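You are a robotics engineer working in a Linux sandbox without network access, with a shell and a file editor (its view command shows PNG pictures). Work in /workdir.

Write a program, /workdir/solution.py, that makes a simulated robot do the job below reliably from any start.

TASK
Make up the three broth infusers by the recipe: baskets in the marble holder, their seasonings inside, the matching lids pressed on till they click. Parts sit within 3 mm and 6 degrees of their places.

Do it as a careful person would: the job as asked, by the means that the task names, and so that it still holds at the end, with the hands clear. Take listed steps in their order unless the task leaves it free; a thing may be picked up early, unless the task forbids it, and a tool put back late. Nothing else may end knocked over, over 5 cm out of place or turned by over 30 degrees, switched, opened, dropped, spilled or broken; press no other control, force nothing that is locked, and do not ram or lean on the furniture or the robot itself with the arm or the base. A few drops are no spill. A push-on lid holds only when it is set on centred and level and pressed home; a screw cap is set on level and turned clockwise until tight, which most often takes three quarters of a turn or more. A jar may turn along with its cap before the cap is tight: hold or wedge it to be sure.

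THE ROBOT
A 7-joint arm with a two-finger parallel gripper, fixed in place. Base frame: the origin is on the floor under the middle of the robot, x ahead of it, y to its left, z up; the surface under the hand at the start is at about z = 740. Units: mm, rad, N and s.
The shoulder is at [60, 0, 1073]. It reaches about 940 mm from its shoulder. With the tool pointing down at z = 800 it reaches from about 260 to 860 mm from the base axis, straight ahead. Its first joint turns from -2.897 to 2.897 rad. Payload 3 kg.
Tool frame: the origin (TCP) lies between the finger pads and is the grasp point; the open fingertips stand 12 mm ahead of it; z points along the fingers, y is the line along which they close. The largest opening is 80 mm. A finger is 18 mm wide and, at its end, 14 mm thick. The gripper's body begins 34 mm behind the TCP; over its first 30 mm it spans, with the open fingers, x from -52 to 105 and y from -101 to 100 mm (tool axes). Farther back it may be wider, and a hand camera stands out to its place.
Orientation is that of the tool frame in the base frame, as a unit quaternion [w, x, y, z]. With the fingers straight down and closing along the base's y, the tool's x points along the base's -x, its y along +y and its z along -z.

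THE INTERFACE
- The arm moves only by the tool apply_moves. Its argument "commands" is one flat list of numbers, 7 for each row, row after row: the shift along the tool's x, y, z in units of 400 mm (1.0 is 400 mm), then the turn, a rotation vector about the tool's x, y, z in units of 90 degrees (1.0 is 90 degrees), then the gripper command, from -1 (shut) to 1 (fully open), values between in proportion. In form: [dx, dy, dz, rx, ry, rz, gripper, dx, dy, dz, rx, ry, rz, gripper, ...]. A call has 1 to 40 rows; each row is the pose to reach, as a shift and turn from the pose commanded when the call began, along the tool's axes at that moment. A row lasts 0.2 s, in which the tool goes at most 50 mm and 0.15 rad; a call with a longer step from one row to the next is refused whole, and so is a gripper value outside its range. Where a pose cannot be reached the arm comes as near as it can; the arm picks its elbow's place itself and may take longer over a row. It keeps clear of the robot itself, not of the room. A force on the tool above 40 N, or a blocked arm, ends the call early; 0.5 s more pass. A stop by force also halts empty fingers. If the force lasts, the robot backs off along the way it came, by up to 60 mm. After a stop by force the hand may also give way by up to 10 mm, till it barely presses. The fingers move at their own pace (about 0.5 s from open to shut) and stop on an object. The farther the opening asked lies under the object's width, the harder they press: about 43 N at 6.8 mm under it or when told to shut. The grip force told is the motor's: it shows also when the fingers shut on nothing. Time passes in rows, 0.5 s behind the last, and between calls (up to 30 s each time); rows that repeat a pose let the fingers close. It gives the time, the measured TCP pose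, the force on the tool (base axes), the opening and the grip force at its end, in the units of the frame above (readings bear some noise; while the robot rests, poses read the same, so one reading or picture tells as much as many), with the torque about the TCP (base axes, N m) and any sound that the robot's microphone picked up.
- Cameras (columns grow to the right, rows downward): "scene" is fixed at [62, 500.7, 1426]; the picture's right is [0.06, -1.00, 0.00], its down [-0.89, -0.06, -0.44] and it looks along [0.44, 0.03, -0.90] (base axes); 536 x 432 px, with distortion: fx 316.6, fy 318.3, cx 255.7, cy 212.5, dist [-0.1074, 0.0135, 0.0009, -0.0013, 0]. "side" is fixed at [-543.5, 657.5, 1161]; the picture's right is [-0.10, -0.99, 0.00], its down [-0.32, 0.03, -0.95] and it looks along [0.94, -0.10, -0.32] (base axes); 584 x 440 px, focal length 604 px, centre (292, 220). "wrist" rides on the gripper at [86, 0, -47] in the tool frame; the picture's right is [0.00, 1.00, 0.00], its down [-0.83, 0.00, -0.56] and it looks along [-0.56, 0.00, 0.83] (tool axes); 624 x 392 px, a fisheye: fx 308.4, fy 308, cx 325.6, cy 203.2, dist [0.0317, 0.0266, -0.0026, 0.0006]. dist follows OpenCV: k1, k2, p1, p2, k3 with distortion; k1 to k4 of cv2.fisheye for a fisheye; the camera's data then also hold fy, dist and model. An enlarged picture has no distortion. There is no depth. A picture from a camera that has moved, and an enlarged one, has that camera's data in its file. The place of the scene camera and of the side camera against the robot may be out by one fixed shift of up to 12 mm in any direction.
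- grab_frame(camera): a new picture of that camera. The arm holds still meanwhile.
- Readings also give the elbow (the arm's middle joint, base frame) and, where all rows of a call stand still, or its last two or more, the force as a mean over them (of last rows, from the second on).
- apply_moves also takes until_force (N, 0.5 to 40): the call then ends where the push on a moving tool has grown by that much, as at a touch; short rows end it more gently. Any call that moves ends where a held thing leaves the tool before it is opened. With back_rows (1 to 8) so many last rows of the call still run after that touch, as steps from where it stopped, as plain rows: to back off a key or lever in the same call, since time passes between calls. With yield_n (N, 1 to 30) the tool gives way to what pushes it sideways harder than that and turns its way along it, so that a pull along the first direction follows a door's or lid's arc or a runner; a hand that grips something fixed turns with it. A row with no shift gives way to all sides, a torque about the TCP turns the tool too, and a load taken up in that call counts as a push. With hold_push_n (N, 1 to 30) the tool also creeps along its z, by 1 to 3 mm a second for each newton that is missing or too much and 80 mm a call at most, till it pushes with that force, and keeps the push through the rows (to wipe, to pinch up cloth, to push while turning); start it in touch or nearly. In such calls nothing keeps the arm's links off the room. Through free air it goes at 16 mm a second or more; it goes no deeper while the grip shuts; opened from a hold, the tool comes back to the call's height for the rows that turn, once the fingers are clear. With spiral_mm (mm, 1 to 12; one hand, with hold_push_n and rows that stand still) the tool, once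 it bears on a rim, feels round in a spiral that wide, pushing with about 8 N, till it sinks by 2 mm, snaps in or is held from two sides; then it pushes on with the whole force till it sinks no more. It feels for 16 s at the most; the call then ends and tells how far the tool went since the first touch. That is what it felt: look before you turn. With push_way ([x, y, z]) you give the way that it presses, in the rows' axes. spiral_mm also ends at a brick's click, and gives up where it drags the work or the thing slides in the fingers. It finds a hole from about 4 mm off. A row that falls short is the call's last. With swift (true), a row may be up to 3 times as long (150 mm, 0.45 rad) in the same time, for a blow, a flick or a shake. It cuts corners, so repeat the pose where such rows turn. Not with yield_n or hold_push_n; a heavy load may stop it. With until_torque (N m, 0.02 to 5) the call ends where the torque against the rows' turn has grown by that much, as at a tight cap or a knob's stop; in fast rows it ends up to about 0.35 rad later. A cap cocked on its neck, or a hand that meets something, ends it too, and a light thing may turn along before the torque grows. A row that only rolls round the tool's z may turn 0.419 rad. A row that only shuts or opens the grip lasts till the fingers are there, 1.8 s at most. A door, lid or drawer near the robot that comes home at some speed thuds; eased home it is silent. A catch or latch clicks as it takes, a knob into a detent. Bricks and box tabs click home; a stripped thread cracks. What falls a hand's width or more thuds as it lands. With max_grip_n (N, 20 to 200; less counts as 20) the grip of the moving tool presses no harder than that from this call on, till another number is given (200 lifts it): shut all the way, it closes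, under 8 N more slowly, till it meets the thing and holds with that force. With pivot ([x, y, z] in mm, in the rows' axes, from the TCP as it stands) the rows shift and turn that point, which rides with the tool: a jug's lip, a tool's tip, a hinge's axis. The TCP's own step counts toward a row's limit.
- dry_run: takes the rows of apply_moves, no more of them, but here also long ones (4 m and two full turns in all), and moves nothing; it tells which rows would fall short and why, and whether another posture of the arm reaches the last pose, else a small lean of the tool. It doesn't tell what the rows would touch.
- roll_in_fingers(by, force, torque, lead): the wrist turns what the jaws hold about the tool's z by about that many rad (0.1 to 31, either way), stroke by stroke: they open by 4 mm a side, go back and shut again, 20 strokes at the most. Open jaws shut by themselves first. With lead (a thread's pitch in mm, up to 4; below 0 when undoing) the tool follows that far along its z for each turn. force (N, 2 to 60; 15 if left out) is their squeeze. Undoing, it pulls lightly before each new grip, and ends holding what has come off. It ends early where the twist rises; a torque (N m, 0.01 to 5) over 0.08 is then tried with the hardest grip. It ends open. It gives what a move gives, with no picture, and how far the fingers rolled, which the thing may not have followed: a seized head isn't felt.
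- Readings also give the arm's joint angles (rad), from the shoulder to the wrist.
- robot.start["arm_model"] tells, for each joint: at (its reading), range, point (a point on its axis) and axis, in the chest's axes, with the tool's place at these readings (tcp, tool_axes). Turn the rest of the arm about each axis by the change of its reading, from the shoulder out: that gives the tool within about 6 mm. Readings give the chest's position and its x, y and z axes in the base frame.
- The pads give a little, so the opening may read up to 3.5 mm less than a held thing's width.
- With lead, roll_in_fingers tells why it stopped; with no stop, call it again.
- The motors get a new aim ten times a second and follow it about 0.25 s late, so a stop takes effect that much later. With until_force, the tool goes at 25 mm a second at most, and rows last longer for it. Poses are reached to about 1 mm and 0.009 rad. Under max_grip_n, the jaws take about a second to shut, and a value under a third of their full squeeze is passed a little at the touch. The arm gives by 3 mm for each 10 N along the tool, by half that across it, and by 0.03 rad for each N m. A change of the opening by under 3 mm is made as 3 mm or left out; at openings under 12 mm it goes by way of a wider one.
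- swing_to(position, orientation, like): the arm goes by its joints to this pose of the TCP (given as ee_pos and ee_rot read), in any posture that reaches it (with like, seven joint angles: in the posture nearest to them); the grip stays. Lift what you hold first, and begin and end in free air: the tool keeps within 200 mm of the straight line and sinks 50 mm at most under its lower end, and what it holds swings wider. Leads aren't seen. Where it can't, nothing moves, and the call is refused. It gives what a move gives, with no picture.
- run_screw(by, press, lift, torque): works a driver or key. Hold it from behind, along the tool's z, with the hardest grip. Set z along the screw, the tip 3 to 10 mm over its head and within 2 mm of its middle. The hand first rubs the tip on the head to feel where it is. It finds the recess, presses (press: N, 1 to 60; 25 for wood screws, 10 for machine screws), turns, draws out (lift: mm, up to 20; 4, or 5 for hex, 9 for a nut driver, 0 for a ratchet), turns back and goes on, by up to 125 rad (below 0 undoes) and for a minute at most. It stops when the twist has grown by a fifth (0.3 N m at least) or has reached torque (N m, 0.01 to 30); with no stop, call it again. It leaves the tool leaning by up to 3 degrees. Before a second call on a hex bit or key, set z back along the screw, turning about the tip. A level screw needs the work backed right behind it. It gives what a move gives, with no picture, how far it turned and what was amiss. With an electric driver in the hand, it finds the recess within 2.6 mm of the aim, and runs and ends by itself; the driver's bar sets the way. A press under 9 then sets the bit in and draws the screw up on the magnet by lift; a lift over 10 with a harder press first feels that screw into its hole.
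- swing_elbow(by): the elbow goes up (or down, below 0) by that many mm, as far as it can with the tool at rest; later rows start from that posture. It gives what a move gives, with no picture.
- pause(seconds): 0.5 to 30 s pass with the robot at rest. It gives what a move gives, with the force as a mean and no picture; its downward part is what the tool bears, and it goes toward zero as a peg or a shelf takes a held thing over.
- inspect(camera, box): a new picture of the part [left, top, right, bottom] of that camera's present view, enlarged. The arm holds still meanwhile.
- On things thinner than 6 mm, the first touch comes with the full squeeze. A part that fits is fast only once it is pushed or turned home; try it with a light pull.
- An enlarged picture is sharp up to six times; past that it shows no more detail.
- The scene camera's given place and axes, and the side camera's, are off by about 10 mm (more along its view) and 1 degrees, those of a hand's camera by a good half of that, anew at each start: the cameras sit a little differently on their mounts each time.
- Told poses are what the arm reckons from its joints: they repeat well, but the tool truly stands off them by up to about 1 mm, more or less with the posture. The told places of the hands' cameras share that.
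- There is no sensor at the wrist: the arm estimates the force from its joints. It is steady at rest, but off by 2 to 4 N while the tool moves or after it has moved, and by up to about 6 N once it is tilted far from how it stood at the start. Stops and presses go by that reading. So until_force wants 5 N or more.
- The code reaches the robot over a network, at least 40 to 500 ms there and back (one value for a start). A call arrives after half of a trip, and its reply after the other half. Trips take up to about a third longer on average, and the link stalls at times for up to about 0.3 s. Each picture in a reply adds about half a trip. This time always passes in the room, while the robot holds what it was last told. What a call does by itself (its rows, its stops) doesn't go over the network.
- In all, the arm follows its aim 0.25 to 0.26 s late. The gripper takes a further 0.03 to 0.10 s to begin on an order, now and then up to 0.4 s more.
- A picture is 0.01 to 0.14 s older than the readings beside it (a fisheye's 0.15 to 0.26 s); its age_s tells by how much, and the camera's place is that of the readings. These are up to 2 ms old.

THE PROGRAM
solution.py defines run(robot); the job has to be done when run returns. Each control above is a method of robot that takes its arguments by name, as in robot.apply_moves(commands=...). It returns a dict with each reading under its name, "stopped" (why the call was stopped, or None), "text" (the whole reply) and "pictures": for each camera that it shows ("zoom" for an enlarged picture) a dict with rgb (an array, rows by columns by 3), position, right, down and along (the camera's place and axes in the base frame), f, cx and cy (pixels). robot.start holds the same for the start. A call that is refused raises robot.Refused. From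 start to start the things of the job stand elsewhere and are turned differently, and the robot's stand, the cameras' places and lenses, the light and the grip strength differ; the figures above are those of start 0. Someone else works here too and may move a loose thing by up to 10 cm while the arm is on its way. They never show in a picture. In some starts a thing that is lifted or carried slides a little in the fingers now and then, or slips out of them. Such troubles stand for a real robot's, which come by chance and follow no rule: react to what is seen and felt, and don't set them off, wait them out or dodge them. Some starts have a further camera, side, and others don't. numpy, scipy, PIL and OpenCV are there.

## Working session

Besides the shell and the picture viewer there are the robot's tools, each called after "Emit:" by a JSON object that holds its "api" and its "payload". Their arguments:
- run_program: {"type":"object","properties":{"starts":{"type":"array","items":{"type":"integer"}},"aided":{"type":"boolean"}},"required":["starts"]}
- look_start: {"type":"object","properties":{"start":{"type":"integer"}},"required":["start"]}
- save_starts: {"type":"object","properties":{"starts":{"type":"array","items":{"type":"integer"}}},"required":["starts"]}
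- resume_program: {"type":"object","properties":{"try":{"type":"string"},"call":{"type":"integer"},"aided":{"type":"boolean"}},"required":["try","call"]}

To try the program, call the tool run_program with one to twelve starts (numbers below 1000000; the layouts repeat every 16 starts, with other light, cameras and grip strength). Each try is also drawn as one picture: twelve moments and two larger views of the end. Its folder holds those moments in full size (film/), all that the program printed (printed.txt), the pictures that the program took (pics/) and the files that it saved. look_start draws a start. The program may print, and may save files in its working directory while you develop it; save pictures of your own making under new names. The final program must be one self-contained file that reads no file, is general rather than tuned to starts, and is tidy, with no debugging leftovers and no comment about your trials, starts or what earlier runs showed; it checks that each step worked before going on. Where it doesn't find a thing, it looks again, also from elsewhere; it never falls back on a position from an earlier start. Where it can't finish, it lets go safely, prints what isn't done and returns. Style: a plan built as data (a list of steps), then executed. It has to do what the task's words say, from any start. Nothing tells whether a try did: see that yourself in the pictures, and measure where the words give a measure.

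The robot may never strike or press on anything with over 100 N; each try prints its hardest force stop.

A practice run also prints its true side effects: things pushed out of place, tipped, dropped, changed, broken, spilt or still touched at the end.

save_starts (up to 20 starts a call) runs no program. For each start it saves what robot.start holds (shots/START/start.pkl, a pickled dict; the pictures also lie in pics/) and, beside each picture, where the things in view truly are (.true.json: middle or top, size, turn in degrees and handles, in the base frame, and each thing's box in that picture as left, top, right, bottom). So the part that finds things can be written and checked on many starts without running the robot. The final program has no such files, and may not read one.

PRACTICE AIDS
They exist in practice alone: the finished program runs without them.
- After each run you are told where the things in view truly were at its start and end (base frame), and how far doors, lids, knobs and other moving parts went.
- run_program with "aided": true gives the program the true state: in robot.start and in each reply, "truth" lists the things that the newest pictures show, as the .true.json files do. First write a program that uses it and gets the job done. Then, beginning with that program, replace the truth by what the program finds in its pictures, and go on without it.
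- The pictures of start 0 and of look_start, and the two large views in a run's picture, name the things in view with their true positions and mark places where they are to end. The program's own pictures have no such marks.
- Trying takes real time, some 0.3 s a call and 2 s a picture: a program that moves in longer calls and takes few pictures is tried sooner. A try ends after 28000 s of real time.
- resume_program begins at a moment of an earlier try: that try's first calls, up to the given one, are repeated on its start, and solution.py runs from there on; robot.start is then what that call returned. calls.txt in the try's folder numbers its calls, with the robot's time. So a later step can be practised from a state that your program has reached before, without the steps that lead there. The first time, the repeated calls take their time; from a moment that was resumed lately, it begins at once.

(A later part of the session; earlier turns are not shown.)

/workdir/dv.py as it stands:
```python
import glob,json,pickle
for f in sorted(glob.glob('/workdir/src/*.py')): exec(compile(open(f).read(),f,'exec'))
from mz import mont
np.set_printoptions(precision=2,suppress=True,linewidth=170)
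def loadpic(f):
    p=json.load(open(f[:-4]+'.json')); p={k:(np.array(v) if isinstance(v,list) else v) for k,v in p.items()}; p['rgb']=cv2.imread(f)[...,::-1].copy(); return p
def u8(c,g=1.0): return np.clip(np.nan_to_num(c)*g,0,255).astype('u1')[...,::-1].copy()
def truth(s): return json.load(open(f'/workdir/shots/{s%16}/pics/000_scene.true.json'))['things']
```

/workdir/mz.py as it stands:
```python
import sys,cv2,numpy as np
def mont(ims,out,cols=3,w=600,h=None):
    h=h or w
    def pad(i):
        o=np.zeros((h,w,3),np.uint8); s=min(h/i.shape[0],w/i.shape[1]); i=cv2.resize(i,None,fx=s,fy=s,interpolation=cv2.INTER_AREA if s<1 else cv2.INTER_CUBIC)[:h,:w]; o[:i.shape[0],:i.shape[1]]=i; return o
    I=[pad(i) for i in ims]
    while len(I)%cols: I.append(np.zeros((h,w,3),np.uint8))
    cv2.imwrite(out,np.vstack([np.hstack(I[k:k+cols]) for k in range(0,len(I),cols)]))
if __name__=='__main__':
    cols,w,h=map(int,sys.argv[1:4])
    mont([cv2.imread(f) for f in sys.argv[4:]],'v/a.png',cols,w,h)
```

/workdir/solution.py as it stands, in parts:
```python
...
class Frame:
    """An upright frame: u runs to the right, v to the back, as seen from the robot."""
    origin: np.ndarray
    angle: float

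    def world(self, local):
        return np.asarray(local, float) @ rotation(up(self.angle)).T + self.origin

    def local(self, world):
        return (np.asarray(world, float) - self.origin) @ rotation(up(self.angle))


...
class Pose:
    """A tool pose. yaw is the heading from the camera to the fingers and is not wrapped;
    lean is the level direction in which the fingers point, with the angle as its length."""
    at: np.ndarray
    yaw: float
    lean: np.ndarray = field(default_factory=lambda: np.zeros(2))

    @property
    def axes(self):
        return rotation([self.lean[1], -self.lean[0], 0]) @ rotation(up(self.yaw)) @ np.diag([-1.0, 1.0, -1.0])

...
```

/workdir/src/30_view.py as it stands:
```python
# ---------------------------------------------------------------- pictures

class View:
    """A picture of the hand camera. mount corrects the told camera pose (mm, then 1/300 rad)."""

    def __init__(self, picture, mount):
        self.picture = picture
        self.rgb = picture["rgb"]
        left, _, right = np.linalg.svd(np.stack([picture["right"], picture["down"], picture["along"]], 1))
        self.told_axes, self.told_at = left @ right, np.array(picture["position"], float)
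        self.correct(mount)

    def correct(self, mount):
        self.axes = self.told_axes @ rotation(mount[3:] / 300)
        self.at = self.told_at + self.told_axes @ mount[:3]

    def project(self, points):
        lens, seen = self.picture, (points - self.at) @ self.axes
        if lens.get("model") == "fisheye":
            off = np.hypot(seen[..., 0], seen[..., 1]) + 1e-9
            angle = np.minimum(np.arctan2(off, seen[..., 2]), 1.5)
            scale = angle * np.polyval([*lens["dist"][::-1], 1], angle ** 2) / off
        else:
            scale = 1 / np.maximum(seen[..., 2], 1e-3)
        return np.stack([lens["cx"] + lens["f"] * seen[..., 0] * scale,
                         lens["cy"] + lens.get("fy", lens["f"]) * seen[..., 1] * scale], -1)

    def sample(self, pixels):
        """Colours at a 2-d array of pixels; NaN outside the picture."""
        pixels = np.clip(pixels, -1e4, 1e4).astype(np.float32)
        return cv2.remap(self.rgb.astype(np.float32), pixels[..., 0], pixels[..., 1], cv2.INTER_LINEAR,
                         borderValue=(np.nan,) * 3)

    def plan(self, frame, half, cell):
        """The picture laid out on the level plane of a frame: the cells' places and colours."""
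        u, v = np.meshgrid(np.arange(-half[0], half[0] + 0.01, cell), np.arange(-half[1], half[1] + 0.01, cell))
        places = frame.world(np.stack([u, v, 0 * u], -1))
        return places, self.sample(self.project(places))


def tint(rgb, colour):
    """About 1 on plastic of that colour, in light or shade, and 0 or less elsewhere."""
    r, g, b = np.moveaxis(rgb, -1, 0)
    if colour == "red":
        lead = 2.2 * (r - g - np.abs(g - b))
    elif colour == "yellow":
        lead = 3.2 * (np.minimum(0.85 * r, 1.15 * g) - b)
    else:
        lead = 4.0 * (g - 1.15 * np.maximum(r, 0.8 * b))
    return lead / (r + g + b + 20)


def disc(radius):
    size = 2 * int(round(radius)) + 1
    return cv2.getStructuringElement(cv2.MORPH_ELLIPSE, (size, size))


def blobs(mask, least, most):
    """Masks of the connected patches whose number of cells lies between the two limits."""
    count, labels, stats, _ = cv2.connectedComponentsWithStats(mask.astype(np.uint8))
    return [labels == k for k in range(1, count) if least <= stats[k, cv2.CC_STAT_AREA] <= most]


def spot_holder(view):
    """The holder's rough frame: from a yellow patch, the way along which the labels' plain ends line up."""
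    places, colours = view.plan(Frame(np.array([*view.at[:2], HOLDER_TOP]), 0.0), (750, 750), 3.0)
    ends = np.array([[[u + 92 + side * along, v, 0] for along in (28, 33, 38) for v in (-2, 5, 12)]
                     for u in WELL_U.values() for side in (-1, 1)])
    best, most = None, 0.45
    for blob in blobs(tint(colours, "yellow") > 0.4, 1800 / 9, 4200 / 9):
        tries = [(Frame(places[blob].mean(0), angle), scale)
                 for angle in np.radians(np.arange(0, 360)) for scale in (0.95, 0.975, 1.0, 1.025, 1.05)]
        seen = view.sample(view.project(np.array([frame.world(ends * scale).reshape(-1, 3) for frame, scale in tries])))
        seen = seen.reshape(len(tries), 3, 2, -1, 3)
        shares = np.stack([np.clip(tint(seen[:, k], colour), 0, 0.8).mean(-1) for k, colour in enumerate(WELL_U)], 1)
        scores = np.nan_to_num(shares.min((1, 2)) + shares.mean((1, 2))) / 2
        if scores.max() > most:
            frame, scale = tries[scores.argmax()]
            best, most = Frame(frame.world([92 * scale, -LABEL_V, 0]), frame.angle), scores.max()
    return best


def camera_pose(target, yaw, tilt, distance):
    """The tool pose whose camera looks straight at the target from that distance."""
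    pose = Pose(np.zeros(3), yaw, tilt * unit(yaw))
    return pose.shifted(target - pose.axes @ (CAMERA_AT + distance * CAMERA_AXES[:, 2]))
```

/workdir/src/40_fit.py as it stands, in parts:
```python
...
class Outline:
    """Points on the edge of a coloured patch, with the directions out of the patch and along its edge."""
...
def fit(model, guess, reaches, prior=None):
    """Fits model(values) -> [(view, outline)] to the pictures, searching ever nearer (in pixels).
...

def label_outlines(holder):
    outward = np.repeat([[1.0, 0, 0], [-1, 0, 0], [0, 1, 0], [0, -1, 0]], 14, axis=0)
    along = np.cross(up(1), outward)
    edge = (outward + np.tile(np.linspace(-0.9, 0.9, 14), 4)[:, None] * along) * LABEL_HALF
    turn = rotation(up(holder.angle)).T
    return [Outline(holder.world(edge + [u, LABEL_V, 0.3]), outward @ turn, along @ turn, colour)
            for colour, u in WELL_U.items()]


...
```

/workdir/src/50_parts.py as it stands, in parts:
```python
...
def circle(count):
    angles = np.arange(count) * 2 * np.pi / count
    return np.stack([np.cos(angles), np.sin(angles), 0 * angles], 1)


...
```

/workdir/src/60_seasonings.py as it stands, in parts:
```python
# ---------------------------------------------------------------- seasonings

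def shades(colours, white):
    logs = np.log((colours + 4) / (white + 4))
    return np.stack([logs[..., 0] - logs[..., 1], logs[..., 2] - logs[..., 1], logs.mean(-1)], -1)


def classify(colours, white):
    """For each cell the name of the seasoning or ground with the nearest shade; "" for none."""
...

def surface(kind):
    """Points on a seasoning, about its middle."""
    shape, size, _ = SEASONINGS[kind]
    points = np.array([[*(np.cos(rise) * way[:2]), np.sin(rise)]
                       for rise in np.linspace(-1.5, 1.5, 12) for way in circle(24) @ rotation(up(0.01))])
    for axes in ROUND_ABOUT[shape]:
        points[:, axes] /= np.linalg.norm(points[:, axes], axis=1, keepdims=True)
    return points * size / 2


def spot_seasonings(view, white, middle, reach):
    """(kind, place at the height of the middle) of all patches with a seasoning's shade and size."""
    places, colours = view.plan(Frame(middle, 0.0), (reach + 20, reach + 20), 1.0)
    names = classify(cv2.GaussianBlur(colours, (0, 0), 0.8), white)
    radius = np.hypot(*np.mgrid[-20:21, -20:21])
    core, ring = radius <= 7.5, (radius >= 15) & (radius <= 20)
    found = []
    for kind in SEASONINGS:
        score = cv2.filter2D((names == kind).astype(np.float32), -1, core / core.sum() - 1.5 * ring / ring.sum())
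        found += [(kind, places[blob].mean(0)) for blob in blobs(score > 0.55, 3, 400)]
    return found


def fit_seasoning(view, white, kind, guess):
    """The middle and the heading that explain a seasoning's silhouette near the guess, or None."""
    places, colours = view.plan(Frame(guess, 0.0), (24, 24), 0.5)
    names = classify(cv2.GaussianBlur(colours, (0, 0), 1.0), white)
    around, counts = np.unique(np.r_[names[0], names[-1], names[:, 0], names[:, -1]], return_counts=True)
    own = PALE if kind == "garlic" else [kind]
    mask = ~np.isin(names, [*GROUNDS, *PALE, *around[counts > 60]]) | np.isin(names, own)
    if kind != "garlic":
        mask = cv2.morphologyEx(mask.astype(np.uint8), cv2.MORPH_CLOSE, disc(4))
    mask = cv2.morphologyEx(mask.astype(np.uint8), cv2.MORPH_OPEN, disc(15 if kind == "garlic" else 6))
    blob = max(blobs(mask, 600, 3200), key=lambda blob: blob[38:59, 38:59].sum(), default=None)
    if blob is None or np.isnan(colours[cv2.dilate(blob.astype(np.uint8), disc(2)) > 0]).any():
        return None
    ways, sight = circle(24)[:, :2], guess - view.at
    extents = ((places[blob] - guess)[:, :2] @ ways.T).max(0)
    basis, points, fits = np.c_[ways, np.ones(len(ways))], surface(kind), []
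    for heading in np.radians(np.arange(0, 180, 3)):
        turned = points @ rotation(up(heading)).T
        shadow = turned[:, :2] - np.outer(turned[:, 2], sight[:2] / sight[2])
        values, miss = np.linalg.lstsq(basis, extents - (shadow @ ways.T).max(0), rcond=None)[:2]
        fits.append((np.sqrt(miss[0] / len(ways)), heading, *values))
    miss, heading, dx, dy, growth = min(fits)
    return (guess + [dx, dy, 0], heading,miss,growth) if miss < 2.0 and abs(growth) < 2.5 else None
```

```bash
cd /workdir && python - <<'E'
s=open('src/60_seasonings.py').read()
s=s.replace('''    ways, sight = circle(24)''','''    light = cv2.GaussianBlur(np.nan_to_num(shades(colours, white)[..., 2]), (0, 0), 1.0)
    strokes = cv2.morphologyEx(light, cv2.MORPH_BLACKHAT, disc(8))[cv2.erode(blob.astype(np.uint8), disc(4)) > 0]
    if kind == "garlic": DBG.append((np.percentile(strokes, 85), guess))
    ways, sight = circle(24)''')
s+='DBG=[]\n'
open('src/60_seasonings.py','w').write(s)
E
cat >> t12.py <<'E'
G=np.array([t['centre'][:2] for s in (2,3,4,6,9,10) for t in truth(s) if 'clove' in t['name']])
d=np.array([np.linalg.norm(G-g[:2],axis=1).min() for x,g in DBG]); x=np.array([x for x,g in DBG])
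print(np.sort(x[d<4]),np.sort(x[d>=4])[:12])
E
python t12.py | tail -2
```

```text
shallot      6 xy2.5 a   5 m0.6 g 1.0 | 6 xy2.6 a   2 m0.6 g 0.7 | 6 xy2.5 a   7 m0.3 g 1.5 | 6 xy2.4 a   4 m0.3 g 0.8
[0.   0.   0.   0.   0.   0.   0.   0.   0.   0.   0.   0.   0.   0.   0.   0.   0.   0.   0.   0.   0.   0.   0.   0.   0.49 0.88] [0.01 0.01 0.01 0.02 0.03 0.03 0.03 0.05 0.05 0.05 0.05 0.06]
```

```bash
cd /workdir && sed -i 's/DBG.append((np.percentile(strokes, 85), guess))/DBG.append((strokes.max(), guess))/; s/disc(8))\[cv2.erode(blob.astype(np.uint8), disc(4))/disc(12))[cv2.erode(blob.astype(np.uint8), disc(5))/' src/60_seasonings.py && python t12.py | tail -1
```

```text
[0.   0.01 0.01 0.02 0.02 0.02 0.02 0.02 0.02 0.02 0.02 0.02 0.02 0.02 0.03 0.03 0.03 0.03 0.03 0.04 0.05 0.09 0.11 0.17 0.95 1.3 ] [0.03 0.1  0.14 0.2  0.22 0.24 0.25 0.25 0.28 0.29 0.31 0.31]
```

```bash
cd /workdir && cat > src/00_head.py <<'E'
"""Makes up three broth infusers: baskets into the marble holder, seasonings in, lids on.

Everything is found with the hand camera. Lengths are in mm, angles in rad, forces in N.
"""
import itertools
from dataclasses import dataclass, field

import cv2
import numpy as np
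from scipy.ndimage import gaussian_filter1d
from scipy.optimize import least_squares
from scipy.spatial.transform import Rotation


@dataclass(frozen=True)
class Step:
    action: str
    kind: str
    colour: str
    corner: tuple = (0, 0)

    def __str__(self):
        return f"{self.action} the {self.kind} of the {self.colour} infuser"


# The recipe card's steps. A corner is where the card draws a seasoning in its basket: (right, back).
COLOURS = ("green", "red", "yellow")
FILLINGS = {"yellow": ("spring onion", "lime", "ginger"),
            "red": ("chilli", "lemongrass", "garlic"),
            "green": ("shallot", "mushroom", "carrot")}
PLAN = [*(Step("seat", "basket", colour) for colour in COLOURS),
        *(Step("add", "cube", colour, (1, 1)) for colour in COLOURS),
        *(Step("add", kind, colour, corner) for colour, kinds in FILLINGS.items()
          for kind, corner in zip(kinds, ((1, -1), (-1, -1), (-1, 1)))),
        *(Step("press", "lid", colour) for colour in COLOURS)]
ATTEMPTS = 5

# The arm and the hand. The hand's boxes are x, y and z ranges in the tool frame; a finger's y starts at its pad.
SHOULDER = np.array([60.0, 0.0, 1073.0])
UPPER_ARM, FOREARM, FOREARM_KINK = 326.6, 392.8, 0.212
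WRIST_BACK, WRIST_ASIDE = 207.0, 88.0
STRETCH, ROLL, LEAST_BEND = (290.0, 714.0), (-1.75, 3.5), 0.3
OPEN = 80.0
PAD_MIDDLE, PAD_HALF = 3.0, 9.0
FINGER_BOXES = (((-9, 9), (0, 14), (-6, 12)), ((-10.5, 10.5), (6, 26), (-34, -6)))
BODY_BOXES = (((-18.5, 18.5), (-102, 102), (-112, -34)), ((-52, -29), (-18, 18), (-87, -43)),
              ((74, 116), (-16, 16), (-85, -43)), ((-45, 45), (-90, 105), (-170, -112)),
              ((-60, 60), (-60, 60), (-260, -170)))
CAMERA_AT = np.array([85.8, 0.0, -47.6])
CAMERA_AXES = np.array([[0.0, -0.8277, -0.5612], [1.0, 0.0, 0.0], [0.0, -0.5612, 0.8277]])

# The kit. The holder's frame lies on its top, in the middle well.
TABLE = 740.0
BOARD_TOP, HOLDER_TOP, WELL_FLOOR = TABLE + 12, TABLE + 30, TABLE + 9
HOLDER_U, HOLDER_V = (-141.0, 141.0), (-73.0, 49.0)
WELL_U = {"yellow": -92.0, "red": 0.0, "green": 92.0}
LABEL_V, LABEL_HALF = -54.0, np.array([42.8, 17.25, 0.0])
CARD_LEAN, CARD_WIDTH, CARD_LENGTH = np.radians(30), 420.0, 305.0
# Coloured rims: radius, depth and facing (out or in) of each wall; height of the rim's top over the foot.
RIMS = {"basket": ((29.2, 11.0, 1), (26.8, 9.0, -1)), "lid": ((29.5, 3.0, 1),)}
RIM_HEIGHT = {"basket": 55.0, "lid": 10.0}
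KNOB_WIDTH, KNOB_HEIGHT = 16.0, 20.0
# Shape, size and shade (log of red/green, of blue/green and of lightness, all against the marble).
SEASONINGS = {
    "cube": ("block", (15, 15, 15), (0.33, -0.67, -0.9)),
    "ginger": ("log", (21, 16, 15), (0.16, -0.27, -0.4)),
    "lime": ("block", (18, 18, 15), (-0.28, -1.12, -1.06)),
    "spring onion": ("log", (22, 16, 15), (-0.5, -0.6, -1.0)),
    "garlic": ("egg", (24, 17, 15), (0.02, -0.08, 0.0)),
    "lemongrass": ("log", (22, 16, 15), (0.02, -0.38, -0.15)),
    "chilli": ("egg", (22, 18, 17), (1.35, -0.18, -1.15)),
    "carrot": ("drum", (20, 20, 15), (0.7, -1.08, -0.75)),
    "mushroom": ("egg", (21, 21, 15), (0.33, -0.23, -1.29)),
    "shallot": ("egg", (24, 16, 16), (0.61, 0.52, -0.75)),
}
ROUND_ABOUT = {"block": ([0], [1], [2]), "log": ([0], [1, 2]), "drum": ([0, 1], [2]), "egg": ([0, 1, 2],)}
GROUNDS = {"board": (-0.03, 0.07, -1.25), "table": (-0.15, -0.08, -0.4), "shadow": (-0.14, -0.07, -1.0),
           "marble": (0.0, 0.0, -0.2), "print": (0.0, -0.03, -0.75)}
PALE = ("garlic", "marble", "print")

# Places to look down on, in the holder's frame.
LOOKOUTS = ((270, -130), (270, 60), (-290, -70), (0, -170), (200, -320), (430, -60), (-250, -290), (-460, -120))


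E
cat > src/10_geometry.py <<'E'
# ---------------------------------------------------------------- geometry

def unit(angle):
    return np.array([np.cos(angle), np.sin(angle)])


def wrap(angle):
    return (angle + np.pi) % (2 * np.pi) - np.pi


def azimuth(point):
    return np.arctan2(point[1] - SHOULDER[1], point[0] - SHOULDER[0])


def apart(first, second):
    """The level distance between two places."""
    return np.linalg.norm((first - second)[..., :2], axis=-1)


def rotation(vector):
    return cv2.Rodrigues(np.asarray(vector, float))[0]


def up(height):
    return np.array([0.0, 0.0, height])


def circle(count):
    angles = np.arange(count) * 2 * np.pi / count
    return np.stack([np.cos(angles), np.sin(angles), 0 * angles], 1)


def box_points(ranges, spacing):
    """Points on the faces of a box."""
    sides = [np.linspace(low, high, int(np.ceil((high - low) / spacing)) + 1) for low, high in ranges]
    points = np.stack(np.meshgrid(*sides), -1).reshape(-1, 3)
    return points[(points[:, :, None] == np.array(ranges)).any((1, 2))]


@dataclass
class Frame:
    """An upright frame: u runs to the right, v to the back, as seen from the robot."""
    origin: np.ndarray
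    angle: float = 0.0

    def world(self, local):
        return np.asarray(local, float) @ rotation(up(self.angle)).T + self.origin

    def local(self, world):
        return (np.asarray(world, float) - self.origin) @ rotation(up(self.angle))

    def grid(self, half, cell):
        """The middles of square cells on the frame's level plane."""
        u, v = np.meshgrid(np.arange(-half[0], half[0] + 0.01, cell), np.arange(-half[1], half[1] + 0.01, cell))
        return self.world(np.stack([u, v, 0 * u], -1))


@dataclass
class Slab:
    """A rectangle on the level plane of a frame."""
    frame: Frame
    u: tuple
    v: tuple

    def covers(self, points, margin=0.0):
        u, v, _ = np.moveaxis(self.frame.local(points), -1, 0)
        return (self.u[0] - margin < u) & (u < self.u[1] + margin) & (self.v[0] - margin < v) & (v < self.v[1] + margin)


@dataclass
class Pose:
    """A tool pose. yaw is the heading from the camera to the fingers and is not wrapped;
    lean is the level direction in which the fingers point, with the angle as its length."""
    at: np.ndarray
    yaw: float
    lean: np.ndarray = field(default_factory=lambda: np.zeros(2))

    @classmethod
    def of(cls, at, axes, near_yaw):
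        level = axes[:2, 2]
        lean = level / max(np.linalg.norm(level), 1e-9) * np.arccos(np.clip(-axes[2, 2], -1, 1))
        upright = rotation([lean[1], -lean[0], 0]).T @ axes
        yaw = np.arctan2(-upright[1, 0], -upright[0, 0])
        return cls(np.array(at, float), near_yaw + wrap(yaw - near_yaw), lean)

    @classmethod
    def putting(cls, point, place, yaw, lean):
        """The pose that has a point of the tool frame at the place."""
        return cls(place - cls(np.zeros(3), yaw, lean).world(point), yaw, lean)

    @property
    def axes(self):
        return rotation([self.lean[1], -self.lean[0], 0]) @ rotation(up(self.yaw)) @ np.diag([-1.0, 1.0, -1.0])

    def world(self, local):
        return local @ self.axes.T + self.at

    def local(self, world):
        return (world - self.at) @ self.axes

    def shifted(self, by):
        return Pose(self.at + by, self.yaw, self.lean)

    def raised_to(self, z):
        return self.shifted(up(z - self.at[2]))

    def towards(self, other, share):
        return Pose(self.at + share * (other.at - self.at), self.yaw + share * (other.yaw - self.yaw),
                    self.lean + share * (other.lean - self.lean))

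    def turn_to(self, other):
        return abs(other.yaw - self.yaw) + np.linalg.norm(other.lean - self.lean)

    def line_to(self, other, step, turn=0.14):
        count = int(np.ceil(max(np.linalg.norm(other.at - self.at) / step, self.turn_to(other) / turn, 1)))
        return [self.towards(other, (k + 1) / count) for k in range(count)]

    def posture(self):
        """How far the wrist has to stand from the shoulder, and how far the hand bends from the forearm."""
        finger = self.axes[:, 2]
        span = self.at - WRIST_BACK * finger - SHOULDER
        along = span @ finger
        across = np.sqrt(span @ span - along ** 2) - WRIST_ASIDE
        stretch = np.hypot(along, across)
        cosine = (stretch ** 2 + FOREARM ** 2 - UPPER_ARM ** 2) / (2 * stretch * FOREARM)
        return stretch, np.arctan2(across, along) - np.arccos(np.clip(cosine, -1, 1)) - FOREARM_KINK

    def reachable(self):
        stretch, bend = self.posture()
        return STRETCH[0] < stretch < STRETCH[1] and bend > LEAST_BEND and ROLL[0] < self.yaw - azimuth(self.at) < ROLL[1]


def yaws(place, period, through=0.0):
    """The headings within the wrist's range at a place that differ from the given one by whole periods."""
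    low, high = (np.array(ROLL) + azimuth(place) - through) / period
    return through + period * np.arange(np.ceil(low), high)


E
cat > src/20_arm.py <<'E'
# ---------------------------------------------------------------- the arm

class Trouble(Exception):
    """A step did not go as planned."""


class Arm:
    """Moves the tool through absolute poses and keeps the last readings."""

    def __init__(self, robot):
        self.robot = robot
        self.reply = robot.start
        self.jaws = OPEN
        self.aim = Pose(np.zeros(3), azimuth(robot.start["ee_pos"]))
        self.aim = self.pose

    @property
    def pose(self):
        w, x, y, z = self.reply["ee_rot"]
        return Pose.of(self.reply["ee_pos"], Rotation.from_quat([x, y, z, w]).as_matrix(), self.aim.yaw)

    @property
    def opening(self):
        return self.reply["opening"]

    def send(self, rows, **options):
        """One call. Returns whether it ran to its end."""
        axes, commands = self.aim.axes, []
        for row in rows:
            turn = Rotation.from_matrix(axes.T @ row.axes).as_rotvec()
            commands += [*((row.at - self.aim.at) @ axes / 400), *(turn / (np.pi / 2)), self.jaws / 40 - 1]
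        self.reply = self.robot.apply_moves(commands=[float(value) for value in commands], **options)
        arrived = not self.reply["stopped"] and "out of reach" not in self.reply["text"]
        self.aim = rows[-1] if arrived else self.pose
        return arrived

    def move(self, *goals, jaws=None, step=45.0, settle=0, **options):
        """Goes through the goals in straight lines. Returns whether it arrived."""
        self.jaws = self.jaws if jaws is None else float(np.clip(jaws, 0, OPEN))
        rows = [row for start, goal in zip((self.aim, *goals), goals) for row in start.line_to(goal, step)]
        rows += rows[-1:] * settle
        while rows:
            count = next((k for k, row in enumerate(rows[:40]) if self.aim.turn_to(row) > 2.5), 40)
            if not self.send(rows[:count], **options):
                return False
            rows = rows[count:]
        return True

    def go(self, *goals, **options):
        """A move that has to arrive."""
        if not self.move(*goals, **options):
            raise Trouble(self.reply["stopped"] or "the arm fell short")


def finger_points(opening, spacing=5.0):
    """Points on each box of each finger, in the tool frame."""
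    return [(box_points(box, spacing) + [0, opening / 2, 0]) * [1, side, 1] for box in FINGER_BOXES for side in (1, -1)]


BODY_POINTS = np.vstack([box_points(box, 14.0 if box[2][1] > -100 else 30.0) for box in BODY_BOXES])


E
python - <<'E'
s=open('/workdir/src/30_view.py').read()
head='''# ---------------------------------------------------------------- pictures

class View:
    """A picture of the hand camera. mount corrects the told camera pose (mm, then 1/300 rad)."""

    def __init__(self, picture, mount):
        self.picture = picture
        self.rgb = picture["rgb"].astype(np.float32)
        self.lens = np.array([[picture["f"], 0, picture["cx"]], [0, picture["fy"], picture["cy"]], [0, 0, 1]])
        left, _, right = np.linalg.svd(np.stack([picture["right"], picture["down"], picture["along"]], 1))
        self.told_axes, self.told_at = left @ right, np.array(picture["position"], float)
        self.correct(mount)

    def correct(self, mount):
        self.axes = self.told_axes @ rotation(mount[3:] / 300)
        self.at = self.told_at + self.told_axes @ mount[:3]

    def project(self, points):
        seen = (points - self.at) @ self.axes
        off = np.hypot(seen[..., 0], seen[..., 1]) + 1e-9
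        angle = np.minimum(np.arctan2(off, seen[..., 2]), 1.5)
        scale = angle * np.polyval([*self.picture["dist"][::-1], 1], angle ** 2) / off
        return seen[..., :2] * scale[..., None] * self.lens.diagonal()[:2] + self.lens[:2, 2]

    def rays(self, pixels):
        flat = cv2.fisheye.undistortPoints(np.array(pixels, float)[:, None], self.lens, np.array(self.picture["dist"]))
        rays = np.c_[flat[:, 0], np.ones(len(flat))] @ self.axes.T
        return rays / np.linalg.norm(rays, axis=1, keepdims=True)

    def level(self, point, z):
        """Where the line of sight through the point has the height z."""
        return self.at + (point - self.at) * (z - self.at[2]) / (point[2] - self.at[2])

    def hide(self, points):
        """Blanks out the part of the picture that the points span."""
        hull = cv2.convexHull(np.round(self.project(points)).astype(np.int32))
        mask = cv2.fillConvexPoly(np.zeros(self.rgb.shape[:2], np.uint8), hull, 1)
        self.rgb[cv2.dilate(mask, disc(3)) > 0] = np.nan

    def sample(self, pixels):
        """Colours at a 2-d array of pixels; NaN where there is no picture."""
        pixels = np.clip(pixels, -1e4, 1e4).astype(np.float32)
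        return cv2.remap(self.rgb, pixels[..., 0], pixels[..., 1], cv2.INTER_LINEAR, borderValue=(np.nan,) * 3)

    def colours(self, places):
        return self.sample(self.project(places))

    def plan(self, middle, reach, cell):
        """The picture laid out on a level square round the middle: the cells' places and colours."""
        places = Frame(middle).grid((reach, reach), cell)
        return places, self.colours(places)


'''
body=s[s.index('def tint'):s.index('def spot_holder')]
shade=open('/workdir/src/60_seasonings.py').read()
shade=shade[shade.index('def shades'):shade.index('def surface')]
open('/workdir/src/30_view.py','w').write(head+body[:body.index('def disc')]+shade+body[body.index('def disc'):])
spot=s[s.index('def spot_holder'):s.index('def camera_pose')].replace("view.plan(Frame(np.array([*view.at[:2], HOLDER_TOP]), 0.0), (750, 750), 3.0)","view.plan(np.array([*view.at[:2], HOLDER_TOP]), 750, 3.0)").replace("view.sample(view.project(np.array([frame.world(ends * scale).reshape(-1, 3) for frame, scale in tries])))","view.colours(np.array([frame.world(ends * scale).reshape(-1, 3) for frame, scale in tries]))").replace("Frame(frame.world([92 * scale, -LABEL_V, 0]), frame.angle)","Frame(frame.world([92 * scale, -LABEL_V, 0]), wrap(frame.angle))")
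f=open('/workdir/src/40_fit.py').read()
open('/workdir/src/40_fit.py','w').write(f[:f.index('def label_outlines')])
open('/workdir/src/45_holder.py','w').write('# ---------------------------------------------------------------- the holder\n\n'+spot+f[f.index('def label_outlines'):].rstrip()+'\n\n\n')
E
cat > src/50_parts.py <<'E'
# ---------------------------------------------------------------- baskets and lids

def rim_outlines(view, kind, colour, top, axes):
    """The silhouette of a basket's band or a lid's disc, given the middle of its top and its axes."""
    outward = circle(60) @ axes.T
    outlines = []
    for radius, depth, side in RIMS[kind]:
        edge = top + radius * outward
        facing = side * ((view.at - edge) * outward).sum(1) > 0
        outlines.append(Outline(edge - depth * np.outer(facing, axes[:, 2]), side * outward,
                                np.cross(axes[:, 2], outward), colour))
    return outlines


def fit_rim(view, kind, colour, top, play, loose=False):
    """The middle of the rim's top, its slant (a rotation vector) and the share of its outline that is seen.
    play is how far the guess may be off; a loose part may also be slanted."""
    def model(values):
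        axes = rotation([*values[3:] / 30, 0])
        return [(view, outline) for outline in rim_outlines(view, kind, colour, values[:3], axes)]

    pixel = np.linalg.norm(top - view.at) / view.lens[0, 0]
    reaches = [max(3.0, reach / pixel) for reach in (play, play / 2, 1.5, 1.0)]
    stiffness = np.array([0.1, 0.1, 0.1] if loose else [1.0, 100.0, 100.0])
    values, share = fit(model, [*top, 0, 0], reaches, lambda trial: (trial[2:] - [top[2], 0, 0]) * stiffness)
    return values[:3], np.r_[values[3:] / 30, 0], share


def spot_rims(view, kind, colour, middle, reach):
    """Likely places of a rim of that kind and colour, at the height of the middle, the best first."""
    places, colours = view.plan(middle - up(RIMS[kind][0][1] / 2), reach + 42, 1.5)
    coloured = np.clip(np.nan_to_num(tint(colours, colour)), 0, 0.8).astype(np.float32)
    radius = np.hypot(*np.mgrid[-42:42.1:1.5, -42:42.1:1.5])
    zones = {"basket": ((25, 30, 1), (0, 16, -1), (36, 42, -0.5)), "lid": ((0, 16, 0.5), (16, 28, 0.5), (33, 40, -1))}
    kernel = sum(weight * zone / zone.sum() for low, high, weight in zones[kind]
                 for zone in [(low <= radius) & (radius <= high)])
    score = cv2.filter2D(coloured, -1, kernel, borderType=cv2.BORDER_CONSTANT)
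    peaks = (score == cv2.dilate(score, np.ones((21, 21)))) & (score > {"basket": 0.15, "lid": 0.45}[kind])
    return [np.r_[place[:2], middle[2]] for place in places[peaks][np.argsort(-score[peaks])[:4]]]


E
python - <<'E'
s=open('/workdir/src/60_seasonings.py').read()
s='# ---------------------------------------------------------------- seasonings\n\n'+s[s.index('def surface'):s.index('def fit_seasoning')].replace("view.plan(Frame(middle, 0.0), (reach + 20, reach + 20), 1.0)","view.plan(middle, reach + 20, 1.0)")+'''def silhouette(colours, white, kind):
    """The cells (of 0.5 mm) that the seasoning in the middle covers, or None."""
    names = classify(cv2.GaussianBlur(colours, (0, 0), 1.0), white)
    around, counts = np.unique(np.r_[names[0], names[-1], names[:, 0], names[:, -1]], return_counts=True)
    mask = ~np.isin(names, [*GROUNDS, *PALE, *around[counts > 60]]) | np.isin(names, PALE if kind in PALE else kind)
    if kind not in PALE:
        mask = cv2.morphologyEx(mask.astype(np.uint8), cv2.MORPH_CLOSE, disc(4))
    mask = cv2.morphologyEx(mask.astype(np.uint8), cv2.MORPH_OPEN, disc(14 if kind in PALE else 6))
    blob = max(blobs(mask, 600, 3200), key=lambda blob: blob[38:59, 38:59].sum(), default=None)
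    if blob is None or np.isnan(colours[cv2.dilate(blob.astype(np.uint8), disc(2)) > 0]).any():
        return None
    return blob


def lettering(colours, white, blob):
    """The depth of the darkest stroke in a patch: it tells a label from a pale seasoning."""
    light = cv2.GaussianBlur(np.nan_to_num(shades(colours, white)[..., 2]), (0, 0), 1.0)
    return cv2.morphologyEx(light, cv2.MORPH_BLACKHAT, disc(12))[cv2.erode(blob.astype(np.uint8), disc(5)) > 0].max()


def fit_seasoning(view, white, kind, guess):
    """The middle and the heading that explain a seasoning's silhouette near the guess, and the misfit; or None."""
    places, colours = view.plan(guess, 24, 0.5)
    blob = silhouette(colours, white, kind)
    if blob is None:
        return None
    ways, sight = circle(24)[:, :2], guess - view.at
    extents = ((places[blob] - guess)[:, :2] @ ways.T).max(0)
    basis, points, fits = np.c_[ways, np.ones(len(ways))], surface(kind), []
    for heading in np.radians(np.arange(0, 180, 3)):
        turned = points @ rotation(up(heading)).T
        shadow = turned[:, :2] - np.outer(turned[:, 2], sight[:2] / sight[2])
        values, squares = np.linalg.lstsq(basis, extents - (shadow @ ways.T).max(0), rcond=None)[:2]
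        fits.append((np.sqrt(squares[0] / len(ways)), heading, *values))
    misfit, heading, dx, dy, growth = min(fits)
    misfit += abs(growth) / 2 + (12 * lettering(colours, white, blob) if kind in PALE else 0)
    return (guess + [dx, dy, 0], heading, misfit) if misfit < 3.0 else None


'''
open('/workdir/src/60_seasonings.py','w').write(s)
E
cat > src/55_room.py <<'E'
# ---------------------------------------------------------------- card, board and clutter

def stereo(first, second):
    """The places of the marks that two pictures have in common."""
    sift = cv2.SIFT_create(contrastThreshold=0.015)
    (marks, looks), (others, other_looks) = (
        sift.detectAndCompute(cv2.cvtColor(view.picture["rgb"], cv2.COLOR_RGB2GRAY), None) for view in (first, second))
    pairs = [best for best, next_best in cv2.BFMatcher().knnMatch(looks, other_looks, k=2)
             if best.distance < 0.8 * next_best.distance]
    rays = first.rays([marks[pair.queryIdx].pt for pair in pairs])
    other_rays = second.rays([others[pair.trainIdx].pt for pair in pairs])
    across, base = np.cross(rays, other_rays), second.at - first.at
    size = np.linalg.norm(across, axis=1) + 1e-9
    depth = (np.cross(base, other_rays) * across).sum(1) / size ** 2
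    return (first.at + depth[:, None] * rays)[(np.abs(across @ base) / size < 1.5) & (depth > 0)]


def on_card(u, rise):
    """Card frame places from the distance to the right and up the slope."""
    return np.stack([u, rise * np.sin(CARD_LEAN), rise * np.cos(CARD_LEAN)], -1)


def find_card(views, holder):
    """The ground under the recipe card, in the frame of its lower right corner; or None."""
    marks = holder.local(np.vstack([stereo(*pair) for pair in itertools.combinations(views, 2)]))
    u, v, z = (marks + up(HOLDER_TOP - TABLE)).T
    raised = (z > 40) & (z < 270) & (v > 40) & (v < 400) & (np.abs(u) < 450)
    if raised.sum() < 15:
        return None
    u, foot = u[raised], (v - z * np.tan(CARD_LEAN))[raised]
    line = least_squares(lambda ab: ab[0] + ab[1] * u - foot, [np.median(foot), 0.0], loss="cauchy", f_scale=3.0)
    if (np.abs(line.fun) < 4).sum() < 15:
        return None
    frame = Frame(holder.world([0, line.x[0], TABLE - HOLDER_TOP]), holder.angle + np.arctan(line.x[1]))
    along = np.arange(-600.0, 500.0)
    places = frame.world(on_card(*np.meshgrid(along, np.arange(20.0, 160.0, 2))))
    light = np.concatenate([view.colours(places).min(-1) for view in views])
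    paper = np.nanquantile(np.vstack([light, 0 * along]), 0.7, axis=0)
    window = np.r_[-np.ones(20), np.ones(20), np.zeros(int(CARD_WIDTH) - 40), np.ones(20), -np.ones(20)]
    right = along[np.correlate(paper, window).argmax() + len(window) - 20]
    return Slab(Frame(frame.world([right, 0, 0]), frame.angle), (-CARD_WIDTH, 0), (0, CARD_LENGTH * np.sin(CARD_LEAN)))


def find_board(view, white):
    """The top of the dark board, if all of it is in the picture; or None."""
    places, colours = view.plan(np.array([*view.at[:2], BOARD_TOP]), 400, 2.0)
    dark = (classify(cv2.GaussianBlur(colours, (0, 0), 0.8), white) == "board").astype(np.uint8)
    dark = cv2.morphologyEx(dark, cv2.MORPH_OPEN, disc(1))
    solid = cv2.morphologyEx(cv2.morphologyEx(dark, cv2.MORPH_CLOSE, disc(8)), cv2.MORPH_OPEN, disc(20))
    for blob in blobs(solid, 38000 / 4, 65000 / 4):
        middle, (width, length), degrees = cv2.minAreaRect(places[blob][:, :2].astype(np.float32))
        if blob.sum() * 4 > 0.8 * width * length:
            frame = Frame(np.array([*middle, BOARD_TOP]), np.radians(degrees))
            return Slab(frame, (-width / 2, width / 2), (-length / 2, length / 2))
    return None


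def find_clutter(views, white, middle, reach):
    """Places where other things may stand: no picture shows the table through them, and one shows something else.
    What is known has to be hidden in the pictures."""
    cells, found = Frame(middle).grid((reach, reach), 4.0), []
    names = [classify(cv2.GaussianBlur(view.rgb, (0, 0), 1.0), white) for view in views]
    kinds = [np.where(np.isnan(view.rgb[..., 0]), 0, np.where(np.isin(name, ("table", "shadow")), -9, 1)).astype(np.float32)
             for view, name in zip(views, names)]
    for z in np.arange(TABLE + 30, TABLE + 151, 10):
        cells[..., 2] = z
        votes = sum(cv2.remap(kind, view.project(cells).astype(np.float32), None, cv2.INTER_NEAREST)
                    for view, kind in zip(views, kinds))
        found.append(cells[cv2.morphologyEx((votes > 0).astype(np.uint8), cv2.MORPH_OPEN, np.ones((2, 2))) > 0])
    return np.vstack(found)


E
cat > t13.py <<'E'
from dv import *
import time
cal=pickle.load(open('cal6.pkl','rb')); ims=[]
for s in (2,3,4,6,9,10):
    L={e['tag']:e for e in pickle.load(open(f'runs/006_start{s}/log.pkl','rb'))}; m,o,a=cal[s]; H=Frame(o,a)
    V={t:View(e['pic'],m) for t,e in L.items() if 'dist' in e['pic']}
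    for t,v in V.items():
        for P in finger_points(80): v.hide(Pose(*L[t]['aim']).world(P))
    w=np.median([np.nanmedian(V[t+'f'].colours(H.world([[[u,v,0] for u in (-132,-46,46,132) for v in range(-28,40,4)]])),(0,1)) for t in ('c0','c1','c2','c3','c4','c5')],0)
    t=time.time(); C=find_card([V[k] for k in ('s1','c1f','c2f','c4f','c5f')],H); print(s,'card',H.local(C.frame.origin),round(np.degrees(C.frame.angle-H.angle),1),round(time.time()-t,1))
    for tag in ('bd','bn'):
        B=find_board(V[tag],w); print('  board',tag,B and (H.local(B.frame.origin),round(np.degrees(wrap(B.frame.angle-H.angle)),1),np.array([B.u[1],B.v[1]])*2))
    for tag in ('bd','bn'):
        v=V[tag]
        v.hide(C.frame.world(on_card(*np.meshgrid(np.linspace(-425,5,20),np.linspace(-5,305,20)))).reshape(-1,3))
        v.hide(H.world(box_points((HOLDER_U,HOLDER_V,(-30,0)),20))); v.hide(B.frame.world(box_points((B.u,B.v,(-12,0)),20)))
    t=time.time(); K=find_clutter([V['bd'],V['bn']],w,B.frame.origin,260); print('  clutter',len(K),round(time.time()-t,1))
    im=np.zeros((260,300,3),'u1'); 
    for p in H.local(K): cv2.circle(im,(int((p[0]+600)/2),int((200-p[1])/2)),1,(0,int((p[2]+30)*1.6),255),-1)
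    cv2.polylines(im,[((H.local(B.frame.world([[B.u[i],B.v[j],0] for i,j in ((0,0),(0,1),(1,1),(1,0))]))[:,:2]*[1,-1]+[600,200])/2).astype('i4')],True,(255,255,255))
    ims+=[u8(V['bd'].rgb),im]
mont(ims,'v/a.png',4,420,270)
E
python t13.py
```

```text
2 card [133.97 125.1  -30.  ] -1.2 1.2
  board bd (array([-296.3 ,  -73.07,  -18.1 ]), np.float64(168.1), array([184.88, 255.09]))
  board bn (array([-292.79,  -75.11,  -18.1 ]), np.float64(167.8), array([185.78, 254.72]))
  clutter 15916 0.3
3 card [ 97.48  75.   -30.  ] -10.1 1.0
  board bd (array([-275.83,  -86.05,  -17.99]), np.float64(83.5), array([255.75, 185.59]))
  board bn (array([-272.68,  -88.23,  -17.99]), np.float64(83.6), array([255.35, 186.09]))
  clutter 12190 0.3
4 card [149.67 127.57 -30.  ] -3.8 1.0
  board bd (array([-283.36,  -57.89,  -18.07]), np.float64(80.0), array([254.67, 185.1 ]))
  board bn (array([-280.39,  -61.02,  -18.07]), np.float64(80.1), array([254.99, 186.03]))
  clutter 14626 0.3
6 card [ 85.99  72.69 -30.  ] -0.9 1.1
  board bd (array([-264.39,  -81.97,  -18.04]), np.float64(89.1), array([255.08, 184.5 ]))
  board bn (array([-261.47,  -83.84,  -18.04]), np.float64(89.1), array([255.03, 186.07]))
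  clutter 8528 0.3
9 card [ 60.82  60.71 -30.  ] -4.4 1.0
  board bd (array([-277.4 ,  -93.61,  -18.04]), np.float64(89.8), array([254.75, 184.32]))
  board bn (array([-274.08,  -95.7 ,  -18.04]), np.float64(89.1), array([254.28, 185.93]))
  clutter 9526 0.3
10 card [110.44 113.57 -30.  ] 5.8 1.1
  board bd (array([-288.92,  -97.31,  -18.07]), np.float64(93.4), array([249.25, 186.  ]))
  board bn (array([-284.78, -102.17,  -18.07]), np.float64(93.4), array([254.74, 185.69]))
  clutter 11206 0.3
```

View /workdir/v/a.png

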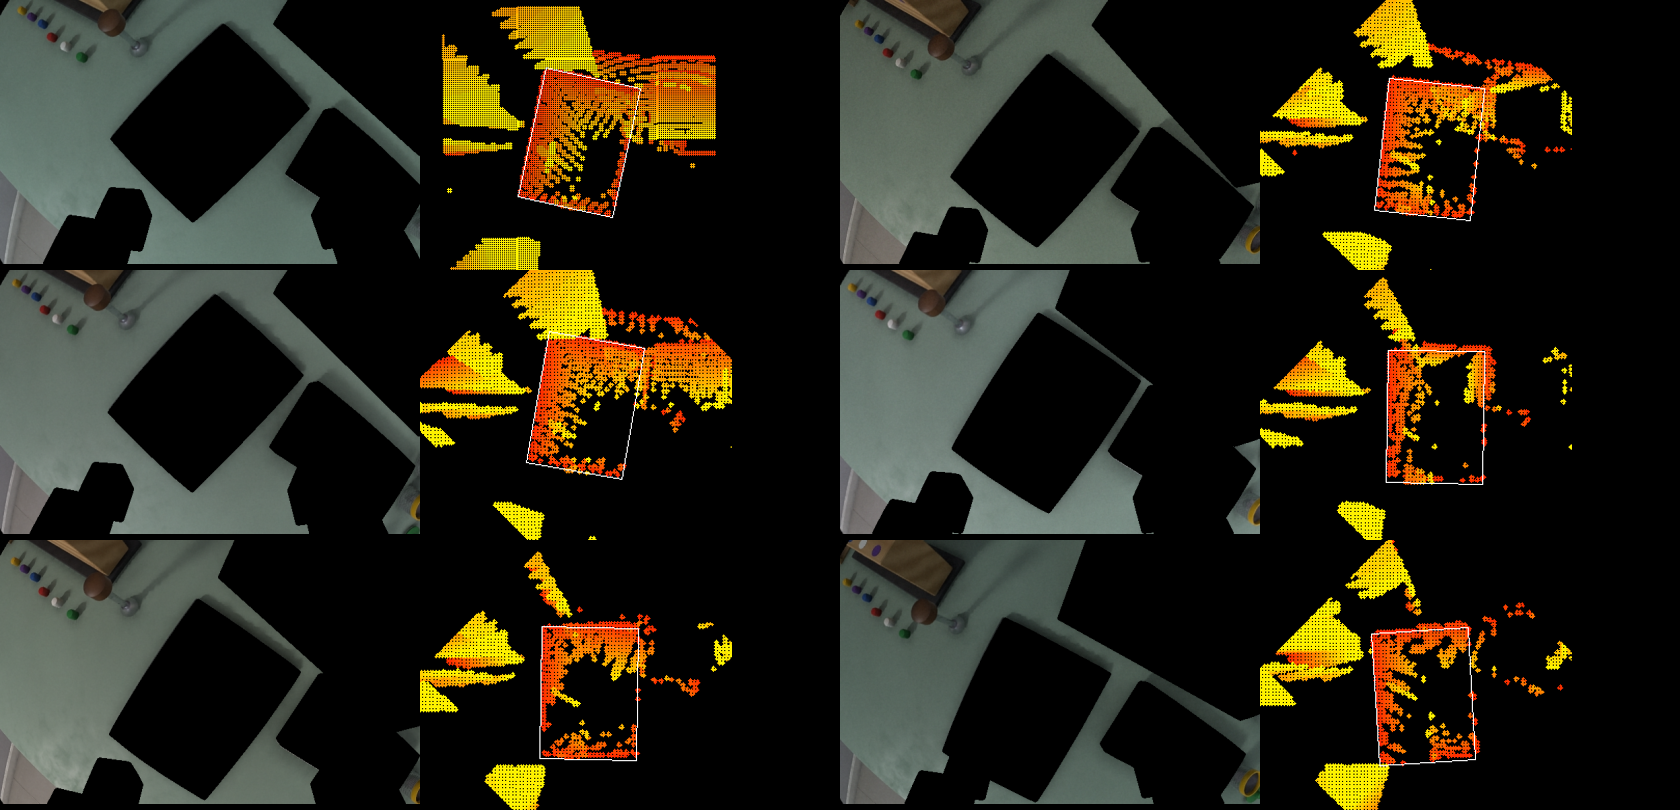

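```bash
cd /workdir && python - <<'E'
s=open('src/55_room.py').read()
s=s[:s.index('def find_clutter')]+'''def find_clutter(view, white, middle, reach):
    """Places round the middle where the table is covered. What is known has to be hidden in the picture."""
    places, colours = view.plan(np.array([*middle[:2], TABLE]), reach, 2.0)
    colours = cv2.GaussianBlur(colours, (0, 0), 0.7)
    covered = ~np.isin(classify(colours, white), ("table", "shadow")) & ~np.isnan(colours[..., 0])
    return places[cv2.morphologyEx(covered.astype(np.uint8), cv2.MORPH_OPEN, disc(3)) > 0]


'''
open('src/55_room.py','w').write(s)
s=open('t13.py').read()
s=s.replace("find_clutter([V['bd'],V['bn']],","find_clutter(V['bd'],").replace("; print('  clutter',len(K),round(time.time()-t,1))","").replace("ims+=[u8(V['bd'].rgb),im]","ims+=[im]").replace("mont(ims,'v/a.png',4,420,270)","mont(ims,'v/a.png',6,300,260)")
open('t13.py','w').write(s)
E
python t13.py >/dev/null
```

```text
(no output)
```

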